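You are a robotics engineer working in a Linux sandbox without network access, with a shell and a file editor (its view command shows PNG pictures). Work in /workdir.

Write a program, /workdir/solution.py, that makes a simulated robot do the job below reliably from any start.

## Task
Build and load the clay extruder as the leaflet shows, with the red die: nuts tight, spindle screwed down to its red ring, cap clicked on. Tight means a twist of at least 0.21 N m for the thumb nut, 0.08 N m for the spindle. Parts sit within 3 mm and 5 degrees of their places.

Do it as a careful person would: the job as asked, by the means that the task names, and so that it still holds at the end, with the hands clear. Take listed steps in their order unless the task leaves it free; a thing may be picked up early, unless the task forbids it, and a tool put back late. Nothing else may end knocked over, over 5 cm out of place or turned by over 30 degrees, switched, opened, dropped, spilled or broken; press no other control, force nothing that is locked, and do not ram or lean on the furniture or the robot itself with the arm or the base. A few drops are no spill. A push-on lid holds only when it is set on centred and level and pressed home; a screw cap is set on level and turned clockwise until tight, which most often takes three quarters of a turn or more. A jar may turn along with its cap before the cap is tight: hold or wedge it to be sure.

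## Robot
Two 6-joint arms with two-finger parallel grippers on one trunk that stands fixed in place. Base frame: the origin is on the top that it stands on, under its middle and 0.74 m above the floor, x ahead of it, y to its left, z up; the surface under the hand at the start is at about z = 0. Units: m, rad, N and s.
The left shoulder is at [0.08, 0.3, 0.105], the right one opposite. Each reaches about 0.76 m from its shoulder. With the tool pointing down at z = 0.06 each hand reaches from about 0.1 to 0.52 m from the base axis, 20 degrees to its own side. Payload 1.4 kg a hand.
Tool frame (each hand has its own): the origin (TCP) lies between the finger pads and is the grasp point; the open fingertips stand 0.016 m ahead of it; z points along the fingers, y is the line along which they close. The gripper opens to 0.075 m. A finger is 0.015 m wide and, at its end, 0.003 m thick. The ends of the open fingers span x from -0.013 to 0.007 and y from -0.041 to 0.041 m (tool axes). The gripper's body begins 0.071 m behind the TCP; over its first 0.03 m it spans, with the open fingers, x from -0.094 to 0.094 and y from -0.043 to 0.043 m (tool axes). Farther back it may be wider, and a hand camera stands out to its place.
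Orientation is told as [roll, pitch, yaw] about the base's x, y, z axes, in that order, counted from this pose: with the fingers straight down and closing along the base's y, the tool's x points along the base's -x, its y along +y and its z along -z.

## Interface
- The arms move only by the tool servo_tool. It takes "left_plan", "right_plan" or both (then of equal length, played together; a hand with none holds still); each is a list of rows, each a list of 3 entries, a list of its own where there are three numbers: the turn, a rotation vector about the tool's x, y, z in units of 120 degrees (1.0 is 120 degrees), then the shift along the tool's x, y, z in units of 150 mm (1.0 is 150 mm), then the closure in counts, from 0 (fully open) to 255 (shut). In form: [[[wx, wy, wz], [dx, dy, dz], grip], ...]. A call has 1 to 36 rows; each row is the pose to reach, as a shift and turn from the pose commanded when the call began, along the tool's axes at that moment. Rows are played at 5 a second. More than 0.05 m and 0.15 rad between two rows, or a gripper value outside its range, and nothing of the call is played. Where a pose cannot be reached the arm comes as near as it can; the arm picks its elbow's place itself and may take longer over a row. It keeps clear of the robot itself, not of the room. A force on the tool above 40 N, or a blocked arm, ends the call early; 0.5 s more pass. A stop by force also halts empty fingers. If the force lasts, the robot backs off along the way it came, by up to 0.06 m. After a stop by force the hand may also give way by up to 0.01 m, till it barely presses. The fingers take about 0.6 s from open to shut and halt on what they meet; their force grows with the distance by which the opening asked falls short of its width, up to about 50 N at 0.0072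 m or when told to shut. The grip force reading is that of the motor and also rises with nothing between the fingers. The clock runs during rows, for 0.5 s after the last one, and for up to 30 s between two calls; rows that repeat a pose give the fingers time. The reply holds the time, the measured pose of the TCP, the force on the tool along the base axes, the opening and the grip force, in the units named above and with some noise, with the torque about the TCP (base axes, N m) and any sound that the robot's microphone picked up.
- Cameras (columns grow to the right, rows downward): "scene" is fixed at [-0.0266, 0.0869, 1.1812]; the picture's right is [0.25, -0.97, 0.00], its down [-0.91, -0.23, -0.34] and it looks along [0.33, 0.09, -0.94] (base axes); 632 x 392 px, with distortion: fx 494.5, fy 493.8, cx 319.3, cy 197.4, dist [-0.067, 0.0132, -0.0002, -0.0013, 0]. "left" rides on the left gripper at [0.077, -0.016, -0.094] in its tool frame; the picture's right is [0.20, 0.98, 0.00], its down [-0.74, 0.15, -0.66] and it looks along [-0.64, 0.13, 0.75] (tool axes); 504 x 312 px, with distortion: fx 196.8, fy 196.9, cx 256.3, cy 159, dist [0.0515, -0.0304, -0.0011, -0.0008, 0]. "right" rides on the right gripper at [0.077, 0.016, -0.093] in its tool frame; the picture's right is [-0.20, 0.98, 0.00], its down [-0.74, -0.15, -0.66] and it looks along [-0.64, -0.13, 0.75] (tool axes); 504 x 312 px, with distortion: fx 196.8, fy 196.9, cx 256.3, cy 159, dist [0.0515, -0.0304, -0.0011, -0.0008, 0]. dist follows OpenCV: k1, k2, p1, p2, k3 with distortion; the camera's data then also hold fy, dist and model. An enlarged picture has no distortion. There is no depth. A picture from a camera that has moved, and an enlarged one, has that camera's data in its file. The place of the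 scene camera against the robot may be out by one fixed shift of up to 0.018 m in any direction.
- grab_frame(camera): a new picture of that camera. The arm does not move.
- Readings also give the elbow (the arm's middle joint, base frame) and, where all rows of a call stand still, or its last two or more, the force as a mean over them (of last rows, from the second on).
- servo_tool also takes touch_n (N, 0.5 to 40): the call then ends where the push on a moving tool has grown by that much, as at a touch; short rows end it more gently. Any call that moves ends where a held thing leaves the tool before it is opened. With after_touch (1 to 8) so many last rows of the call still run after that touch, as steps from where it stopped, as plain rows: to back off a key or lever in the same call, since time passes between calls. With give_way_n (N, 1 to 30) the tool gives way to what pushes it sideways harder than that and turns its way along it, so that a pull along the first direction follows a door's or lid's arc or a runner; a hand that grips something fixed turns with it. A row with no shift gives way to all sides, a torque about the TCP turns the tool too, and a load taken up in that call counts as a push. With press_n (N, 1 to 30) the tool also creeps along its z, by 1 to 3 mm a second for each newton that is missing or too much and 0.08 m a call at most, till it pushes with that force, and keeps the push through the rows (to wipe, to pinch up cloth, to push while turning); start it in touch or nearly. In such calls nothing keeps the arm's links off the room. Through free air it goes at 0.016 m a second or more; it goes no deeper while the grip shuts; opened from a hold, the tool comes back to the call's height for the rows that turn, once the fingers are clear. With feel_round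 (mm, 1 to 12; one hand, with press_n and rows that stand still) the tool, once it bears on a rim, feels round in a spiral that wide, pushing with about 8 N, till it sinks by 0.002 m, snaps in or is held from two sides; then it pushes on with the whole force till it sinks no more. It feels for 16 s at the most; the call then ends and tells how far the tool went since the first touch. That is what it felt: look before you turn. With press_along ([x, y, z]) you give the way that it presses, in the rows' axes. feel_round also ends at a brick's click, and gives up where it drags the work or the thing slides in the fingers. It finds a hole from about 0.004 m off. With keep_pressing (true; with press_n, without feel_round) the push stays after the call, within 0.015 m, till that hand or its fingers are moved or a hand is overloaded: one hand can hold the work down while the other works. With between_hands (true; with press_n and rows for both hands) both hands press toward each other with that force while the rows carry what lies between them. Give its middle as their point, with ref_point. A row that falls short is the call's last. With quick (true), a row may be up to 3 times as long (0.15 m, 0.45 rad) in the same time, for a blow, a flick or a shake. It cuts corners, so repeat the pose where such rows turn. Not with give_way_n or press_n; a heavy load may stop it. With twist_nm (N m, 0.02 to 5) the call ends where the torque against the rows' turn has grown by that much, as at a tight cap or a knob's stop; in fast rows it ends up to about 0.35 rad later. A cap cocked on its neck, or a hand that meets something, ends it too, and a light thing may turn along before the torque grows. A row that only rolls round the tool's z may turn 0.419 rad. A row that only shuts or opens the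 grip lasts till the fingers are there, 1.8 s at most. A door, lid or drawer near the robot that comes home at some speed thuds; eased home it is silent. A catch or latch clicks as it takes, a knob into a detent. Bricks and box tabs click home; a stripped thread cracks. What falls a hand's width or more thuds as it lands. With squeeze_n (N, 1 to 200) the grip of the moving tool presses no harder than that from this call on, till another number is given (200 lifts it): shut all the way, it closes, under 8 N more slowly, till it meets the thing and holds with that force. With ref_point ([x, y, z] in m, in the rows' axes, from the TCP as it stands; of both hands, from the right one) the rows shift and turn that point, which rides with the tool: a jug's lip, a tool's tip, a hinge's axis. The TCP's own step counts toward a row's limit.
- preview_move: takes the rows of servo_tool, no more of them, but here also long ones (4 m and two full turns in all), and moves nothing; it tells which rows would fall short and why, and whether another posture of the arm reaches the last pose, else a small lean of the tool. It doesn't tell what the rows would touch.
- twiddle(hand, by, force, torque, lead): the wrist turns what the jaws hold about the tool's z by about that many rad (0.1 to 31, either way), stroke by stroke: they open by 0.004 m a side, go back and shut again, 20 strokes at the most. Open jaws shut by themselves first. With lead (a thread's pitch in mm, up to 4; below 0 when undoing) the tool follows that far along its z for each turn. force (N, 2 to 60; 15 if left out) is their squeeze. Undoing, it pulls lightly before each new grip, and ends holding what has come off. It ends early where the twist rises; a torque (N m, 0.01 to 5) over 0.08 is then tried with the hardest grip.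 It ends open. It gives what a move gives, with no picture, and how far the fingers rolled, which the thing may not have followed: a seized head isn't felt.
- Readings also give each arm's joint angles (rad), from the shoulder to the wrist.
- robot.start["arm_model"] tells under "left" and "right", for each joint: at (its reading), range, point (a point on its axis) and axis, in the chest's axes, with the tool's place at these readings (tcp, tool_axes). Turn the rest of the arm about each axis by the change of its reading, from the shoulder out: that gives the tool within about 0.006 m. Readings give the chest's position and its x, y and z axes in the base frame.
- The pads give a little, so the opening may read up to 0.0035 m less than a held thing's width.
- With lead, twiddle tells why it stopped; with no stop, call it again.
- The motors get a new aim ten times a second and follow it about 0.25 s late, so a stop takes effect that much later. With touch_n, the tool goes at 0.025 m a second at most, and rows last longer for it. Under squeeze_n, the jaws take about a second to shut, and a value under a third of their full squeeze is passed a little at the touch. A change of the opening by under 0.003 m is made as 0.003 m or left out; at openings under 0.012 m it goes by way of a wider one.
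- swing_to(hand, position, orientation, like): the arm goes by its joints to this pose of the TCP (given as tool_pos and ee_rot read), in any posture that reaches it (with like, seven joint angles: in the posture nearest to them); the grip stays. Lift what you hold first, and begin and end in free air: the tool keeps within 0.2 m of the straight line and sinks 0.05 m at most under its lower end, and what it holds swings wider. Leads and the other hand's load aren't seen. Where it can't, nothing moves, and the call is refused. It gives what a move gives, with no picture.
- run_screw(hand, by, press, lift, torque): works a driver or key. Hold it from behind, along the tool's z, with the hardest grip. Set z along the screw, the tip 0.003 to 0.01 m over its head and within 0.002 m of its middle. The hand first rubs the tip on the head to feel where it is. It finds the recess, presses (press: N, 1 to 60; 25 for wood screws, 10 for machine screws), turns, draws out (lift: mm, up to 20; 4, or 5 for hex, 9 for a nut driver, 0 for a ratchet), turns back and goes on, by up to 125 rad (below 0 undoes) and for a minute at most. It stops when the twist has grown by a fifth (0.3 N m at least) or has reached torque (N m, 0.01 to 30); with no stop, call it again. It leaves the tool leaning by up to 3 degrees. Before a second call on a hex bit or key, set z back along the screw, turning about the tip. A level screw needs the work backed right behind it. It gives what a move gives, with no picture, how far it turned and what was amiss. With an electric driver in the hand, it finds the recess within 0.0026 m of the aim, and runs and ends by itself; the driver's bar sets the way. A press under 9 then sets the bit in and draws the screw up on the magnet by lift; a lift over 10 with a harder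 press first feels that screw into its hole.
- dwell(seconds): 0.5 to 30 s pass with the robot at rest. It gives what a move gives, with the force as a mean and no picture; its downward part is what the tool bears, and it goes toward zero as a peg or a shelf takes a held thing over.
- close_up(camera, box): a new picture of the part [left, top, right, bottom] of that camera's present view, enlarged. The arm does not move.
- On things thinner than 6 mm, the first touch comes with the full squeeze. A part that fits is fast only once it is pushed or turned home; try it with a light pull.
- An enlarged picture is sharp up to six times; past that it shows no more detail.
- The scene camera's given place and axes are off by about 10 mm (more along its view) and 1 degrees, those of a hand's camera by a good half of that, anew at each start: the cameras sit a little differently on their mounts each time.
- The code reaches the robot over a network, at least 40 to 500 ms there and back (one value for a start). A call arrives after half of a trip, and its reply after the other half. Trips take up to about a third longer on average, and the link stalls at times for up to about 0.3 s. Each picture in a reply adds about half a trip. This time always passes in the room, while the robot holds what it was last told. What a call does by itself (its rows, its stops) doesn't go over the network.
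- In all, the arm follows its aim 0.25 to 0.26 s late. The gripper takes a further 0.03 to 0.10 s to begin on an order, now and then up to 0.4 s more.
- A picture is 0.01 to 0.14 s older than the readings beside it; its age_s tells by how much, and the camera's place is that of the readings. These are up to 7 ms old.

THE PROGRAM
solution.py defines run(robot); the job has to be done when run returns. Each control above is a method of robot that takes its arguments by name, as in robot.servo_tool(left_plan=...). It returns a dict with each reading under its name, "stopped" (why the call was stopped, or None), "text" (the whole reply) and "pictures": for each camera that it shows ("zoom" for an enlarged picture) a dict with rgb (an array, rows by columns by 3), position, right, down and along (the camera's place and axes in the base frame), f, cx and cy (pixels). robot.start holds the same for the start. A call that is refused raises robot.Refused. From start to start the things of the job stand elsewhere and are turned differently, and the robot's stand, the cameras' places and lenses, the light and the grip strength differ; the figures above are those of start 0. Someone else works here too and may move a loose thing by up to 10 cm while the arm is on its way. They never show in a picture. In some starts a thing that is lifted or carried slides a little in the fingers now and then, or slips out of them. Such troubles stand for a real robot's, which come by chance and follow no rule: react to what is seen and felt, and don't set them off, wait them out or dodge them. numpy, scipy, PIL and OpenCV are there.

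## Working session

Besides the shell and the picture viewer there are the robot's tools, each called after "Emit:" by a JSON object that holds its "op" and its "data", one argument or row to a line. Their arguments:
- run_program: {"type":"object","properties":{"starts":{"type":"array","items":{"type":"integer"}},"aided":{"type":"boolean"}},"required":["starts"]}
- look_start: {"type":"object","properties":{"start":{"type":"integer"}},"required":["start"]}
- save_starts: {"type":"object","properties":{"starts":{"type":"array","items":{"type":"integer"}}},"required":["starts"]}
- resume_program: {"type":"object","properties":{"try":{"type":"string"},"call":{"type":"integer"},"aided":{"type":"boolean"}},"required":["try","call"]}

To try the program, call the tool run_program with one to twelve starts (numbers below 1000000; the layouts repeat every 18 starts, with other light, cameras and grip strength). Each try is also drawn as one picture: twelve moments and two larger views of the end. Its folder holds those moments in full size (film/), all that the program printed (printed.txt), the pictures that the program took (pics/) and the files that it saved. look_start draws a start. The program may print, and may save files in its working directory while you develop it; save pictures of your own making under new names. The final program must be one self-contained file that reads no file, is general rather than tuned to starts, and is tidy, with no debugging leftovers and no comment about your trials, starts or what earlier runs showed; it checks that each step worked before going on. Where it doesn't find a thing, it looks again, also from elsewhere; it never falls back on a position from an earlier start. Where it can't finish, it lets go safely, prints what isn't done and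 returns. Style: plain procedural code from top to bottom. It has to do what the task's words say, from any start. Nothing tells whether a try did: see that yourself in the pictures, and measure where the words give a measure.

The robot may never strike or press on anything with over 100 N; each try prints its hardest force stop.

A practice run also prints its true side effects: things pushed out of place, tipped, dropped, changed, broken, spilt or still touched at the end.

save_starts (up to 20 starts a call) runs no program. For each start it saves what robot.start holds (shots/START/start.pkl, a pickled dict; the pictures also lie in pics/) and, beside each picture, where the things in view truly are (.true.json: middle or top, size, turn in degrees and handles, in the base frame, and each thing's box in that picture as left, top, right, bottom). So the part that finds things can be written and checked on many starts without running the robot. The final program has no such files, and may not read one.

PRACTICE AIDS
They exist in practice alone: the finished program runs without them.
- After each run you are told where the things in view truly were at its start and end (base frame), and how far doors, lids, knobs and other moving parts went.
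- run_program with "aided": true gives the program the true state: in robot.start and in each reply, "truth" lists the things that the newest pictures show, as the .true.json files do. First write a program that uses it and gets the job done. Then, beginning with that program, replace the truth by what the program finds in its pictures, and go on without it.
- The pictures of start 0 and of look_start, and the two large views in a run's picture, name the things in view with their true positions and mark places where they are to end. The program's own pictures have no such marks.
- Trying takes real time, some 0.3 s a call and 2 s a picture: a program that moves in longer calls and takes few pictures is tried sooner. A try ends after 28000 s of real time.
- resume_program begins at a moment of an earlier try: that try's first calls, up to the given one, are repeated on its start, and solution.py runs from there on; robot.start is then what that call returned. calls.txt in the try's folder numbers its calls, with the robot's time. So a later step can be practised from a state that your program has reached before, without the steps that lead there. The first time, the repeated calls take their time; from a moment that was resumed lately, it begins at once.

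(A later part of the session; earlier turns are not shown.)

Emit:
{"op": "run_program", "data": {
  "starts": [0,1,3,4,5,8,11,17,2,9,13,16],
  "aided": true
}}

```text
start 0: the program ran to its end; ended at 1624 s after 919 calls; force stops 0; side effects: extruder piston was dropped, not set down; extruder nut was dropped, not set down; extruder crosshead was dropped, not set down; extruder slug was dropped, not set down; picture: runs/079_start0/film.png
truly, at the start (base frame, m): strap die middle [0.362, 0.547, 0.008], turned 95.0 degrees; extruder barrel middle [0.472, 0.431, 0.043], turned 148.0 degrees; clay slug middle [0.448, 0.272, 0.015], turned 134.0 degrees; clay slug middle [0.529, 0.215, 0.015], turned 136.0 degrees; piston middle [0.346, 0.642, 0.018], turned 155.0 degrees; crosshead middle [0.289, 0.06, 0.007], turned -84.0 degrees; wing handle middle [0.236, 0.282, 0.009], turned -150.0 degrees; thumb nut middle [0.231, -0.028, 0.008], turned 1.0 degrees; thumb nut middle [0.393, -0.049, 0.008], turned 118.0 degrees; spindle middle [0.183, 0.103, 0.012], turned 115.0 degrees; lock cap middle [0.185, 0.205, 0.009], turned -100.0 degrees; long ware board middle [0.48, -0.2, 0.006], turned -88.0 degrees; star die middle [0.255, 0.43, 0.008], turned -70.0 degrees; spindle block middle [0.425, 0.1, 0.017], turned -90.0 degrees; leaflet middle [0.639, 0.54, 0.133], turned -90.0 degrees; coil die middle [0.265, 0.61, 0.008], turned -70.0 degrees
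truly, at the end (base frame, m): strap die middle [0.361, 0.3, 0.06], turned 102.0 degrees; extruder barrel middle [0.36, 0.3, 0.105], turned 65.0 degrees; clay slug middle [0.362, 0.302, 0.113], turned 14.0 degrees; clay slug middle [0.361, 0.3, 0.083], turned 156.0 degrees; piston middle [0.36, 0.3, 0.146], turned -10.0 degrees; crosshead middle [0.361, 0.3, 0.174], turned -90.0 degrees; wing handle middle [0.106, -0.114, 0.009], turned 90.0 degrees; thumb nut middle [0.458, 0.533, 0.008], turned 100.0 degrees; spindle middle [0.122, 0.123, 0.013], turned -154.0 degrees; lock cap middle [0.404, 0.502, 0.009], turned -13.0 degrees; star die middle [0.232, 0.427, 0.008], turned -71.0 degrees; coil die middle [0.265, 0.61, 0.008], turned -70.0 degrees; leaflet middle [0.65, 0.543, 0.133], turned -87.0 degrees; bagged clay middle [0.45, 0.85, 0.043], turned -94.0 degrees; spindle block middle [0.425, 0.1, 0.017], turned -90.0 degrees

start 1: the program ran to its end; ended at 2615 s after 1423 calls; force stops 1, the hardest at 40 N; side effects: extruder nut was dropped, not set down; extruder slug was dropped, not set down; extruder crosshead was dropped, not set down; picture: runs/079_start1/film.png
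truly, at the start (base frame, m): strap die middle [0.431, 0.033, 0.008], turned 131.0 degrees; extruder barrel middle [0.453, -0.112, 0.043], turned 117.0 degrees; clay slug middle [0.479, -0.2, 0.015], turned -93.0 degrees; clay slug middle [0.453, 0.118, 0.015], turned 112.0 degrees; piston middle [0.33, 0.013, 0.018], turned -92.0 degrees; crosshead middle [0.387, -0.485, 0.007], turned 170.0 degrees; wing handle middle [0.24, -0.205, 0.009], turned -71.0 degrees; thumb nut middle [0.133, -0.207, 0.008], turned 108.0 degrees; thumb nut middle [0.212, -0.513, 0.008], turned -87.0 degrees; spindle middle [0.242, -0.404, 0.012], turned -26.0 degrees; lock cap middle [0.229, -0.334, 0.009], turned 166.0 degrees; bagged clay middle [0.45, 0.35, 0.043], turned -94.0 degrees; spindle block middle [0.425, -0.4, 0.017], turned -90.0 degrees; coil die middle [0.265, 0.11, 0.008], turned -70.0 degrees; star die middle [0.255, -0.07, 0.008], turned -70.0 degrees; leaflet middle [0.633, 0.012, 0.133], turned -85.0 degrees
truly, at the end (base frame, m): strap die middle [0.359, -0.2, 0.06], turned 89.0 degrees; extruder barrel middle [0.359, -0.2, 0.105], turned 67.0 degrees; clay slug middle [0.356, -0.2, 0.113], turned -161.0 degrees; piston middle [0.354, -0.192, 0.154], turned 138.0 degrees; crosshead middle [0.36, -0.2, 0.182], turned -90.0 degrees; wing handle middle [0.077, -0.714, 0.009], turned 90.0 degrees; thumb nut middle [0.239, -0.576, 0.008], turned 60.0 degrees; thumb nut middle [0.435, -0.451, 0.008], turned -54.0 degrees; spindle middle [0.157, -0.434, 0.013], turned 47.0 degrees; lock cap middle [0.455, -0.517, 0.009], turned 148.0 degrees; spindle block middle [0.425, -0.4, 0.017], turned -90.0 degrees; long ware board middle [0.48, -0.7, 0.006], turned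 -88.0 degrees

start 3: the program ran to its end; ended at 2553 s after 1291 calls; force stops 0; side effects: none; picture: runs/079_start3/film.png
truly, at the start (base frame, m): strap die middle [0.174, -0.071, 0.008], turned 154.0 degrees; extruder barrel middle [0.366, 0.051, 0.043], turned 20.0 degrees; clay slug middle [0.469, -0.053, 0.015], turned -175.0 degrees; clay slug middle [0.524, -0.369, 0.015], turned -121.0 degrees; piston middle [0.439, -0.165, 0.018], turned -132.0 degrees; crosshead middle [0.288, -0.479, 0.007], turned -99.0 degrees; wing handle middle [0.29, -0.313, 0.009], turned 88.0 degrees; thumb nut middle [0.216, -0.382, 0.008], turned -29.0 degrees; thumb nut middle [0.134, -0.458, 0.008], turned -165.0 degrees; spindle middle [0.302, -0.621, 0.012], turned 11.0 degrees; lock cap middle [0.465, -0.385, 0.009], turned -67.0 degrees; bagged clay middle [0.45, 0.25, 0.043], turned -94.0 degrees; spindle block middle [0.425, -0.5, 0.017], turned -90.0 degrees; star die middle [0.255, -0.17, 0.008], turned -70.0 degrees; leaflet middle [0.623, -0.065, 0.133], turned -87.0 degrees; coil die middle [0.265, 0.01, 0.008], turned -70.0 degrees
truly, at the end (base frame, m): strap die middle [0.361, -0.3, 0.06], turned 91.0 degrees; extruder barrel middle [0.361, -0.3, 0.105], turned -25.0 degrees; piston middle [0.362, -0.299, 0.146], turned -160.0 degrees; crosshead middle [0.36, -0.299, 0.174], turned 90.0 degrees; wing handle middle [0.204, -0.538, 0.009], turned -59.0 degrees; thumb nut middle [0.447, -0.058, 0.008], turned -39.0 degrees; thumb nut middle [0.318, -0.461, 0.008], turned 123.0 degrees; spindle middle [0.303, -0.624, 0.012], turned 11.0 degrees; lock cap middle [0.34, -0.136, 0.009], turned -67.0 degrees; star die middle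 [0.255, -0.17, 0.008], turned -70.0 degrees; coil die middle [0.265, 0.01, 0.008], turned -70.0 degrees; leaflet middle [0.623, -0.065, 0.133], turned -87.0 degrees; spindle block middle [0.425, -0.5, 0.017], turned -90.0 degrees; bagged clay middle [0.45, 0.25, 0.043], turned -94.0 degrees

start 4: the program ran to its end; ended at 1598 s after 939 calls; force stops 0; side effects: none; picture: runs/079_start4/film.png
truly, at the start (base frame, m): extruder barrel middle [0.482, -0.252, 0.043], turned -43.0 degrees; clay slug middle [0.405, -0.128, 0.015], turned -31.0 degrees; clay slug middle [0.162, -0.352, 0.015], turned -101.0 degrees; piston middle [0.502, -0.063, 0.018], turned -19.0 degrees; crosshead middle [0.348, -0.428, 0.007], turned 5.0 degrees; wing handle middle [0.185, -0.464, 0.009], turned -23.0 degrees; thumb nut middle [0.498, -0.44, 0.008], turned 127.0 degrees; thumb nut middle [0.19, -0.662, 0.008], turned 81.0 degrees; spindle middle [0.189, -0.573, 0.012], turned -101.0 degrees; lock cap middle [0.307, -0.642, 0.009], turned 177.0 degrees; bagged clay middle [0.45, 0.25, 0.043], turned -94.0 degrees; star die middle [0.255, -0.17, 0.008], turned -70.0 degrees; spindle block middle [0.425, -0.5, 0.017], turned -90.0 degrees; coil die middle [0.265, 0.01, 0.008], turned -70.0 degrees; leaflet middle [0.657, -0.069, 0.133], turned -90.0 degrees
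truly, at the end (base frame, m): strap die middle [0.36, -0.3, 0.06], turned 92.0 degrees; extruder barrel middle [0.36, -0.3, 0.105], turned 166.0 degrees; piston middle [0.361, -0.301, 0.146], turned -43.0 degrees; crosshead middle [0.36, -0.299, 0.174], turned -89.0 degrees; wing handle middle [0.449, -0.081, 0.009], turned 30.0 degrees; thumb nut middle [0.503, -0.351, 0.008], turned 139.0 degrees; thumb nut middle [0.05, -0.64, 0.008], turned 67.0 degrees; spindle middle [0.22, -0.342, 0.013], turned -165.0 degrees; lock cap middle [0.33, -0.462, 0.009], turned -160.0 degrees; spindle block middle [0.425, -0.5, 0.017], turned -90.0 degrees; star die middle [0.26, -0.167, 0.008], turned -70.0 degrees; long ware board middle [0.48, -0.8, 0.006], turned -88.0 degrees

start 5: the program ran to its end; ended at 2154 s after 1063 calls; force stops 1, the hardest at 40 N; side effects: extruder crosshead was dropped, not set down; extruder nut was dropped, not set down; picture: runs/079_start5/film.png
truly, at the start (base frame, m): strap die middle [0.084, -0.083, 0.008], turned 104.0 degrees; extruder barrel middle [0.38, 0.045, 0.043], turned -58.0 degrees; clay slug middle [0.216, -0.383, 0.015], turned 149.0 degrees; clay slug middle [0.449, -0.07, 0.015], turned 12.0 degrees; piston middle [0.382, 0.135, 0.018], turned 58.0 degrees; crosshead middle [0.502, -0.189, 0.007], turned -87.0 degrees; wing handle middle [0.302, -0.311, 0.009], turned 111.0 degrees; thumb nut middle [0.141, -0.152, 0.008], turned 94.0 degrees; thumb nut middle [0.229, -0.234, 0.008], turned -102.0 degrees; spindle middle [0.181, -0.491, 0.012], turned 157.0 degrees; lock cap middle [0.495, -0.407, 0.009], turned 143.0 degrees; bagged clay middle [0.45, 0.35, 0.043], turned -94.0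 degrees; spindle block middle [0.425, -0.4, 0.017], turned -90.0 degrees; coil die middle [0.265, 0.11, 0.008], turned -70.0 degrees; star die middle [0.255, -0.07, 0.008], turned -70.0 degrees; leaflet middle [0.661, 0.037, 0.133], turned -88.0 degrees
truly, at the end (base frame, m): extruder barrel middle [0.359, -0.2, 0.105], turned -125.0 degrees; piston middle [0.36, -0.2, 0.146], turned 50.0 degrees; crosshead middle [0.549, -0.194, 0.016], turned -109.0 degrees; wing handle middle [0.271, -0.439, 0.009], turned -30.0 degrees; thumb nut middle [0.32, -0.322, 0.008], turned -93.0 degrees; thumb nut middle [0.373, -0.501, 0.008], turned 171.0 degrees; lock cap middle [0.217, 0.001, 0.009], turned -165.0 degrees; star die middle [0.255, -0.07, 0.008], turned -70.0 degrees; coil die middle [0.265, 0.11, 0.008], turned -70.0 degrees; spindle block middle [0.426, -0.4, 0.017], turned -90.0 degrees; bagged clay middle [0.45, 0.35, 0.043], turned -94.0 degrees

start 8: the program ran to its end; ended at 2964 s after 1721 calls; force stops 0; side effects: extruder piston was dropped, not set down; extruder slug was dropped, not set down; extruder nut was dropped, not set down; picture: runs/079_start8/film.png
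truly, at the start (base frame, m): strap die middle [0.366, 0.607, 0.008], turned -117.0 degrees; extruder barrel middle [0.493, 0.566, 0.043], turned -167.0 degrees; clay slug middle [0.293, 0.481, 0.015], turned 83.0 degrees; clay slug middle [0.437, 0.286, 0.015], turned 17.0 degrees; piston middle [0.438, 0.392, 0.018], turned -81.0 degrees; crosshead middle [0.506, 0.175, 0.007], turned 50.0 degrees; wing handle middle [0.204, 0.23, 0.009], turned 149.0 degrees; thumb nut middle [0.508, 0.281, 0.008], turned -8.0 degrees; thumb nut middle [0.277, -0.058, 0.008], turned -113.0 degrees; spindle middle [0.408, 0.131, 0.012], turned -73.0 degrees; lock cap middle [0.213, 0.149, 0.009], turned -32.0 degrees; coil die middle [0.265, 0.56, 0.008], turned -70.0 degrees; long ware board middle [0.48, -0.25, 0.006], turned -88.0 degrees; star die middle [0.255, 0.38, 0.008], turned -70.0 degrees; bagged clay middle [0.45, 0.8, 0.043], turned -94.0 degrees; spindle block middle [0.425, 0.05, 0.017], turned -90.0 degrees
truly, at the end (base frame, m): strap die middle [0.36, 0.25, 0.06], turned 75.0 degrees; extruder barrel middle [0.36, 0.25, 0.105], turned 166.0 degrees; clay slug middle [0.361, 0.251, 0.083], turned 24.0 degrees; clay slug middle [0.766, 0.111, 0.021], turned 88.0 degrees; piston middle [0.234, 0.009, 0.018], turned -9.0 degrees; crosshead middle [0.506, 0.175, 0.007], turned 51.0 degrees; wing handle middle [0.074, 0.64, 0.009], turned -90.0 degrees; thumb nut middle [0.473, 0.313, 0.008], turned -9.0 degrees; thumb nut middle [0.415, 0.5, 0.008], turned -24.0 degrees; spindle middle [0.116, 0.093, 0.013], turned 41.0 degrees; lock cap middle [0.475, 0.519, 0.009], turned 6.0 degrees; leaflet middle [0.639, 0.49, 0.133], turned -90.0 degrees; coil die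 middle [0.265, 0.56, 0.008], turned -70.0 degrees; star die middle [0.255, 0.38, 0.008], turned -70.0 degrees; bagged clay middle [0.45, 0.8, 0.043], turned -94.0 degrees

start 11: the program ran to its end; ended at 1368 s after 817 calls; force stops 0; side effects: none; picture: runs/079_start11/film.png
truly, at the start (base frame, m): strap die middle [0.397, 0.634, 0.008], turned 106.0 degrees; extruder barrel middle [0.451, 0.451, 0.043], turned 35.0 degrees; clay slug middle [0.358, 0.188, 0.015], turned -84.0 degrees; clay slug middle [0.144, 0.447, 0.015], turned -115.0 degrees; piston middle [0.446, 0.344, 0.018], turned 48.0 degrees; crosshead middle [0.525, 0.215, 0.007], turned -164.0 degrees; wing handle middle [0.268, 0.262, 0.009], turned -116.0 degrees; thumb nut middle [0.338, 0.125, 0.008], turned -62.0 degrees; thumb nut middle [0.239, 0.126, 0.008], turned -156.0 degrees; spindle middle [0.09, 0.077, 0.012], turned 126.0 degrees; lock cap middle [0.415, 0.169, 0.009], turned -12.0 degrees; long ware board middle [0.48, -0.2, 0.006], turned -88.0 degrees; spindle block middle [0.425, 0.1, 0.017], turned -90.0 degrees; star die middle [0.255, 0.43, 0.008], turned -70.0 degrees; leaflet middle [0.634, 0.529, 0.133], turned -97.0 degrees; coil die middle [0.265, 0.61, 0.008], turned -70.0 degrees
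truly, at the end (base frame, m): strap die middle [0.359, 0.3, 0.06], turned 89.0 degrees; extruder barrel middle [0.359, 0.3, 0.105], turned -57.0 degrees; clay slug middle [0.358, 0.299, 0.083], turned -161.0 degrees; piston middle [0.359, 0.3, 0.146], turned 101.0 degrees; crosshead middle [0.359, 0.3, 0.174], turned 90.0 degrees; wing handle middle [0.428, 0.557, 0.009], turned 28.0 degrees; thumb nut middle [0.465, 0.181, 0.008], turned -49.0 degrees; thumb nut middle [0.285, 0.694, 0.008], turned -52.0 degrees; spindle middle [0.134, 0.134, 0.013], turned 44.0 degrees; lock cap middle [0.371, 0.477, 0.009], turned 100.0 degrees; coil die middle [0.265, 0.61, 0.008], turned -70.0 degrees; leaflet middle [0.634, 0.529, 0.133], turned -97.0 degrees; spindle block middle [0.425, 0.1, 0.017], turned -90.0 degrees; bagged clay middle [0.45, 0.85, 0.043], turned -94.0 degrees

start 17: the program ran to its end; ended at 1917 s after 1131 calls; force stops 0; side effects: extruder nut was dropped, not set down; extruder slug was dropped, not set down; extruder piston was dropped, not set down; picture: runs/079_start17/film.png
truly, at the start (base frame, m): strap die middle [0.134, 0.418, 0.008], turned -53.0 degrees; extruder barrel middle [0.504, 0.22, 0.043], turned -106.0 degrees; clay slug middle [0.359, 0.462, 0.015], turned -89.0 degrees; clay slug middle [0.434, 0.475, 0.015], turned -86.0 degrees; piston middle [0.445, 0.547, 0.018], turned -118.0 degrees; crosshead middle [0.248, 0.038, 0.007], turned 41.0 degrees; wing handle middle [0.257, 0.213, 0.009], turned 58.0 degrees; thumb nut middle [0.438, 0.01, 0.008], turned -85.0 degrees; thumb nut middle [0.151, 0.226, 0.008], turned -152.0 degrees; spindle middle [0.452, 0.3, 0.014], turned -177.0 degrees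; lock cap middle [0.38, 0.001, 0.009], turned 115.0 degrees; coil die middle [0.265, 0.61, 0.008], turned -70.0 degrees; long ware board middle [0.48, -0.2, 0.006], turned -88.0 degrees; star die middle [0.255, 0.43, 0.008], turned -70.0 degrees; bagged clay middle [0.45, 0.85, 0.043], turned -94.0 degrees; spindle block middle [0.425, 0.1, 0.017], turned -90.0 degrees
truly, at the end (base frame, m): strap die middle [0.36, 0.3, 0.06], turned -94.0 degrees; extruder barrel middle [0.361, 0.3, 0.105], turned 159.0 degrees; clay slug middle [0.361, 0.3, 0.083], turned -119.0 degrees; clay slug middle [0.117, 0.312, 0.015], turned -28.0 degrees; piston middle [0.336, 0.457, 0.018], turned -127.0 degrees; crosshead middle [0.248, 0.038, 0.007], turned 41.0 degrees; wing handle middle [0.42, 0.576, 0.009], turned 30.0 degrees; thumb nut middle [0.434, 0.256, 0.008], turned -56.0 degrees; thumb nut middle [0.334, 0.138, 0.008], turned 161.0 degrees; spindle middle [0.217, 0.316, 0.013], turned -71.0 degrees; lock cap middle [0.3, 0.678, 0.009], turned 179.0 degrees; coil die middle [0.265, 0.61, 0.008], turned -70.0 degrees; star die middle [0.255, 0.43, 0.008], turned -70.0 degrees; bagged clay middle [0.45, 0.85, 0.043], turned -94.0 degrees; leaflet middle [0.647, 0.537, 0.133], turned -89.0 degrees

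start 2: the program ran to its end; ended at 2732 s after 1670 calls; force stops 0; side effects: none; picture: runs/079_start2/film.png
truly, at the start (base frame, m): strap die middle [0.124, 0.472, 0.008], turned 78.0 degrees; extruder barrel middle [0.462, 0.355, 0.043], turned -130.0 degrees; clay slug middle [0.481, 0.197, 0.015], turned 161.0 degrees; clay slug middle [0.421, 0.54, 0.015], turned 60.0 degrees; piston middle [0.39, 0.443, 0.018], turned 134.0 degrees; crosshead middle [0.2, 0.082, 0.007], turned -30.0 degrees; wing handle middle [0.195, 0.252, 0.009], turned 11.0 degrees; thumb nut middle [0.401, -0.053, 0.008], turned -60.0 degrees; thumb nut middle [0.498, 0.135, 0.008], turned 173.0 degrees; spindle middle [0.47, 0.032, 0.013], turned 49.0 degrees; lock cap middle [0.349, -0.047, 0.009], turned 28.0 degrees; coil die middle [0.265, 0.61, 0.008], turned -70.0 degrees; long ware board middle [0.48, -0.2, 0.006], turned -88.0 degrees; star die middle [0.255, 0.43, 0.008], turned -70.0 degrees; bagged clay middle [0.45, 0.85, 0.043], turned -94.0 degrees; spindle block middle [0.425, 0.1, 0.017], turned -90.0 degrees
truly, at the end (base frame, m): strap die middle [0.453, 0.239, 0.008], turned -42.0 degrees; extruder barrel middle [0.252, -0.041, 0.043], turned -4.0 degrees; clay slug middle [0.445, 0.52, 0.015], turned -166.0 degrees; clay slug middle [0.434, 0.436, 0.015], turned 60.0 degrees; piston middle [0.346, 0.475, 0.018], turned -74.0 degrees; crosshead middle [0.2, 0.082, 0.007], turned -30.0 degrees; wing handle middle [0.057, 0.757, 0.009], turned -90.0 degrees; thumb nut middle [0.351, 0.151, 0.014], turned -91.0 degrees; thumb nut middle [0.205, 0.684, 0.014], turned -30.0 degrees; spindle middle [0.433, 0.22, 0.025], turned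 36.0 degrees; lock cap middle [0.277, 0.678, 0.009], turned 126.0 degrees; coil die middle [0.265, 0.61, 0.008], turned -70.0 degrees; star die middle [0.255, 0.43, 0.008], turned -70.0 degrees; bagged clay middle [0.45, 0.85, 0.043], turned -94.0 degrees; leaflet middle [0.655, 0.506, 0.133], turned -91.0 degrees

start 9: the program ran to its end; ended at 1677 s after 1081 calls; force stops 0; side effects: none; picture: runs/079_start9/film.png
truly, at the start (base frame, m): strap die middle [0.128, -0.181, 0.008], turned -101.0 degrees; extruder barrel middle [0.46, -0.029, 0.043], turned -121.0 degrees; clay slug middle [0.387, -0.328, 0.015], turned -174.0 degrees; clay slug middle [0.483, -0.123, 0.015], turned 48.0 degrees; piston middle [0.492, 0.104, 0.018], turned 69.0 degrees; crosshead middle [0.243, -0.415, 0.007], turned -177.0 degrees; wing handle middle [0.25, -0.334, 0.009], turned -173.0 degrees; thumb nut middle [0.306, -0.519, 0.008], turned 103.0 degrees; thumb nut middle [0.194, -0.527, 0.008], turned -15.0 degrees; spindle middle [0.535, -0.468, 0.012], turned 82.0 degrees; lock cap middle [0.462, -0.245, 0.009], turned 155.0 degrees; bagged clay middle [0.45, 0.35, 0.043], turned -94.0 degrees; coil die middle [0.265, 0.11, 0.008], turned -70.0 degrees; spindle block middle [0.425, -0.4, 0.017], turned -90.0 degrees; leaflet middle [0.649, 0.008, 0.133], turned -88.0 degrees; long ware board middle [0.48, -0.7, 0.006], turned -88.0 degrees
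truly, at the end (base frame, m): strap die middle [0.067, -0.083, 0.008], turned -5.0 degrees; extruder barrel middle [0.529, -0.305, 0.043], turned -148.0 degrees; clay slug middle [0.173, -0.119, 0.015], turned -47.0 degrees; clay slug middle [0.535, -0.194, 0.015], turned 30.0 degrees; piston middle [0.469, -0.524, 0.018], turned -17.0 degrees; crosshead middle [0.243, -0.415, 0.007], turned -177.0 degrees; wing handle middle [0.112, 0.1, 0.009], turned -90.0 degrees; thumb nut middle [0.215, -0.578, 0.008], turned 97.0 degrees; thumb nut middle [0.349, -0.456, 0.008], turned 4.0 degrees; lock cap middle [0.243, 0.032, 0.009], turned -86.0 degrees; star die middle [0.255, -0.07, 0.008], turned -70.0 degrees; coil die middle [0.265, 0.11, 0.008], turned -70.0 degrees; bagged clay middle [0.45, 0.35, 0.043], turned -94.0 degrees; leaflet middle [0.652, 0.008, 0.133], turned -88.0 degrees

start 13: the program ran to its end; ended at 1723 s after 934 calls; force stops 0; side effects: extruder star die was pushed out of place; picture: runs/079_start13/film.png
truly, at the start (base frame, m): strap die middle [0.241, 0.348, 0.008], turned -4.0 degrees; extruder barrel middle [0.394, 0.666, 0.043], turned -133.0 degrees; clay slug middle [0.38, 0.538, 0.015], turned 82.0 degrees; clay slug middle [0.48, 0.632, 0.015], turned 43.0 degrees; piston middle [0.456, 0.398, 0.018], turned 176.0 degrees; crosshead middle [0.255, 0.127, 0.007], turned -85.0 degrees; wing handle middle [0.118, 0.48, 0.009], turned -70.0 degrees; thumb nut middle [0.178, 0.063, 0.008], turned -169.0 degrees; thumb nut middle [0.333, 0.139, 0.008], turned 141.0 degrees; spindle middle [0.188, 0.282, 0.013], turned 177.0 degrees; lock cap middle [0.168, 0.175, 0.009], turned 130.0 degrees; long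 ware board middle [0.48, -0.2, 0.006], turned -88.0 degrees; star die middle [0.255, 0.43, 0.008], turned -70.0 degrees; spindle block middle [0.425, 0.1, 0.017], turned -90.0 degrees; coil die middle [0.265, 0.61, 0.008], turned -70.0 degrees; leaflet middle [0.652, 0.512, 0.133], turned -89.0 degrees
truly, at the end (base frame, m): strap die middle [0.277, 0.337, 0.008], turned 36.0 degrees; extruder barrel middle [0.141, 0.354, 0.028], turned 25.0 degrees; clay slug middle [0.433, 0.449, 0.015], turned 40.0 degrees; clay slug middle [0.272, 0.698, 0.015], turned 76.0 degrees; piston middle [0.236, -0.008, 0.018], turned 104.0 degrees; crosshead middle [0.255, 0.127, 0.007], turned -85.0 degrees; wing handle middle [0.041, 0.751, 0.009], turned -89.0 degrees; thumb nut middle [0.378, 0.491, 0.008], turned -165.0 degrees; spindle middle [0.053, 0.117, 0.013], turned -122.0 degrees; lock cap middle [0.274, -0.084, 0.009], turned 85.0 degrees; spindle block middle [0.425, 0.1, 0.017], turned -90.0 degrees; long ware board middle [0.48, -0.2, 0.006], turned -88.0 degrees

start 16: the program ran to its end; ended at 1793 s after 1115 calls; force stops 0; side effects: none; picture: runs/079_start16/film.png
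truly, at the start (base frame, m): strap die middle [0.353, -0.037, 0.008], turned 9.0 degrees; extruder barrel middle [0.461, -0.154, 0.043], turned 165.0 degrees; clay slug middle [0.332, -0.458, 0.015], turned -102.0 degrees; clay slug middle [0.408, 0.035, 0.015], turned 102.0 degrees; piston middle [0.133, -0.186, 0.018], turned 85.0 degrees; crosshead middle [0.292, -0.571, 0.007], turned 22.0 degrees; wing handle middle [0.209, -0.339, 0.009], turned -149.0 degrees; thumb nut middle [0.597, -0.413, 0.008], turned -58.0 degrees; thumb nut middle [0.495, -0.413, 0.008], turned 63.0 degrees; spindle middle [0.176, -0.473, 0.012], turned -167.0 degrees; lock cap middle [0.476, -0.29, 0.009], turned 135.0 degrees; bagged clay middle [0.45, 0.25, 0.043], turned -94.0 degrees; spindle block middle [0.425, -0.5, 0.017], turned -90.0 degrees; coil die middle [0.265, 0.01, 0.008], turned -70.0 degrees; star die middle [0.255, -0.17, 0.008], turned -70.0 degrees; long ware board middle [0.48, -0.8, 0.006], turned -88.0 degrees
truly, at the end (base frame, m): strap die middle [0.36, -0.3, 0.06], turned -88.0 degrees; extruder barrel middle [0.361, -0.3, 0.105], turned 149.0 degrees; clay slug middle [0.362, -0.302, 0.083], turned -85.0 degrees; clay slug middle [0.378, -0.291, 0.162], turned -11.0 degrees; piston middle [0.193, -0.524, 0.018], turned 11.0 degrees; crosshead middle [0.292, -0.571, 0.007], turned 22.0 degrees; wing handle middle [0.414, -0.073, 0.014], turned 31.0 degrees; thumb nut middle [0.212, -0.063, 0.008], turned 60.0 degrees; thumb nut middle [0.392, -0.295, 0.185], turned 90.0 degrees; spindle middle [0.051, -0.125, 0.013], turned 165.0 degrees; lock cap middle [0.306, -0.44, 0.009], turned -49.0 degrees; spindle block middle [0.425, -0.5, 0.017],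 turned -90.0 degrees; star die middle [0.255, -0.17, 0.008], turned -70.0 degrees; long ware board middle [0.48, -0.8, 0.006], turned -88.0 degrees; coil die middle [0.265, 0.01, 0.008], turned -70.0 degrees
```

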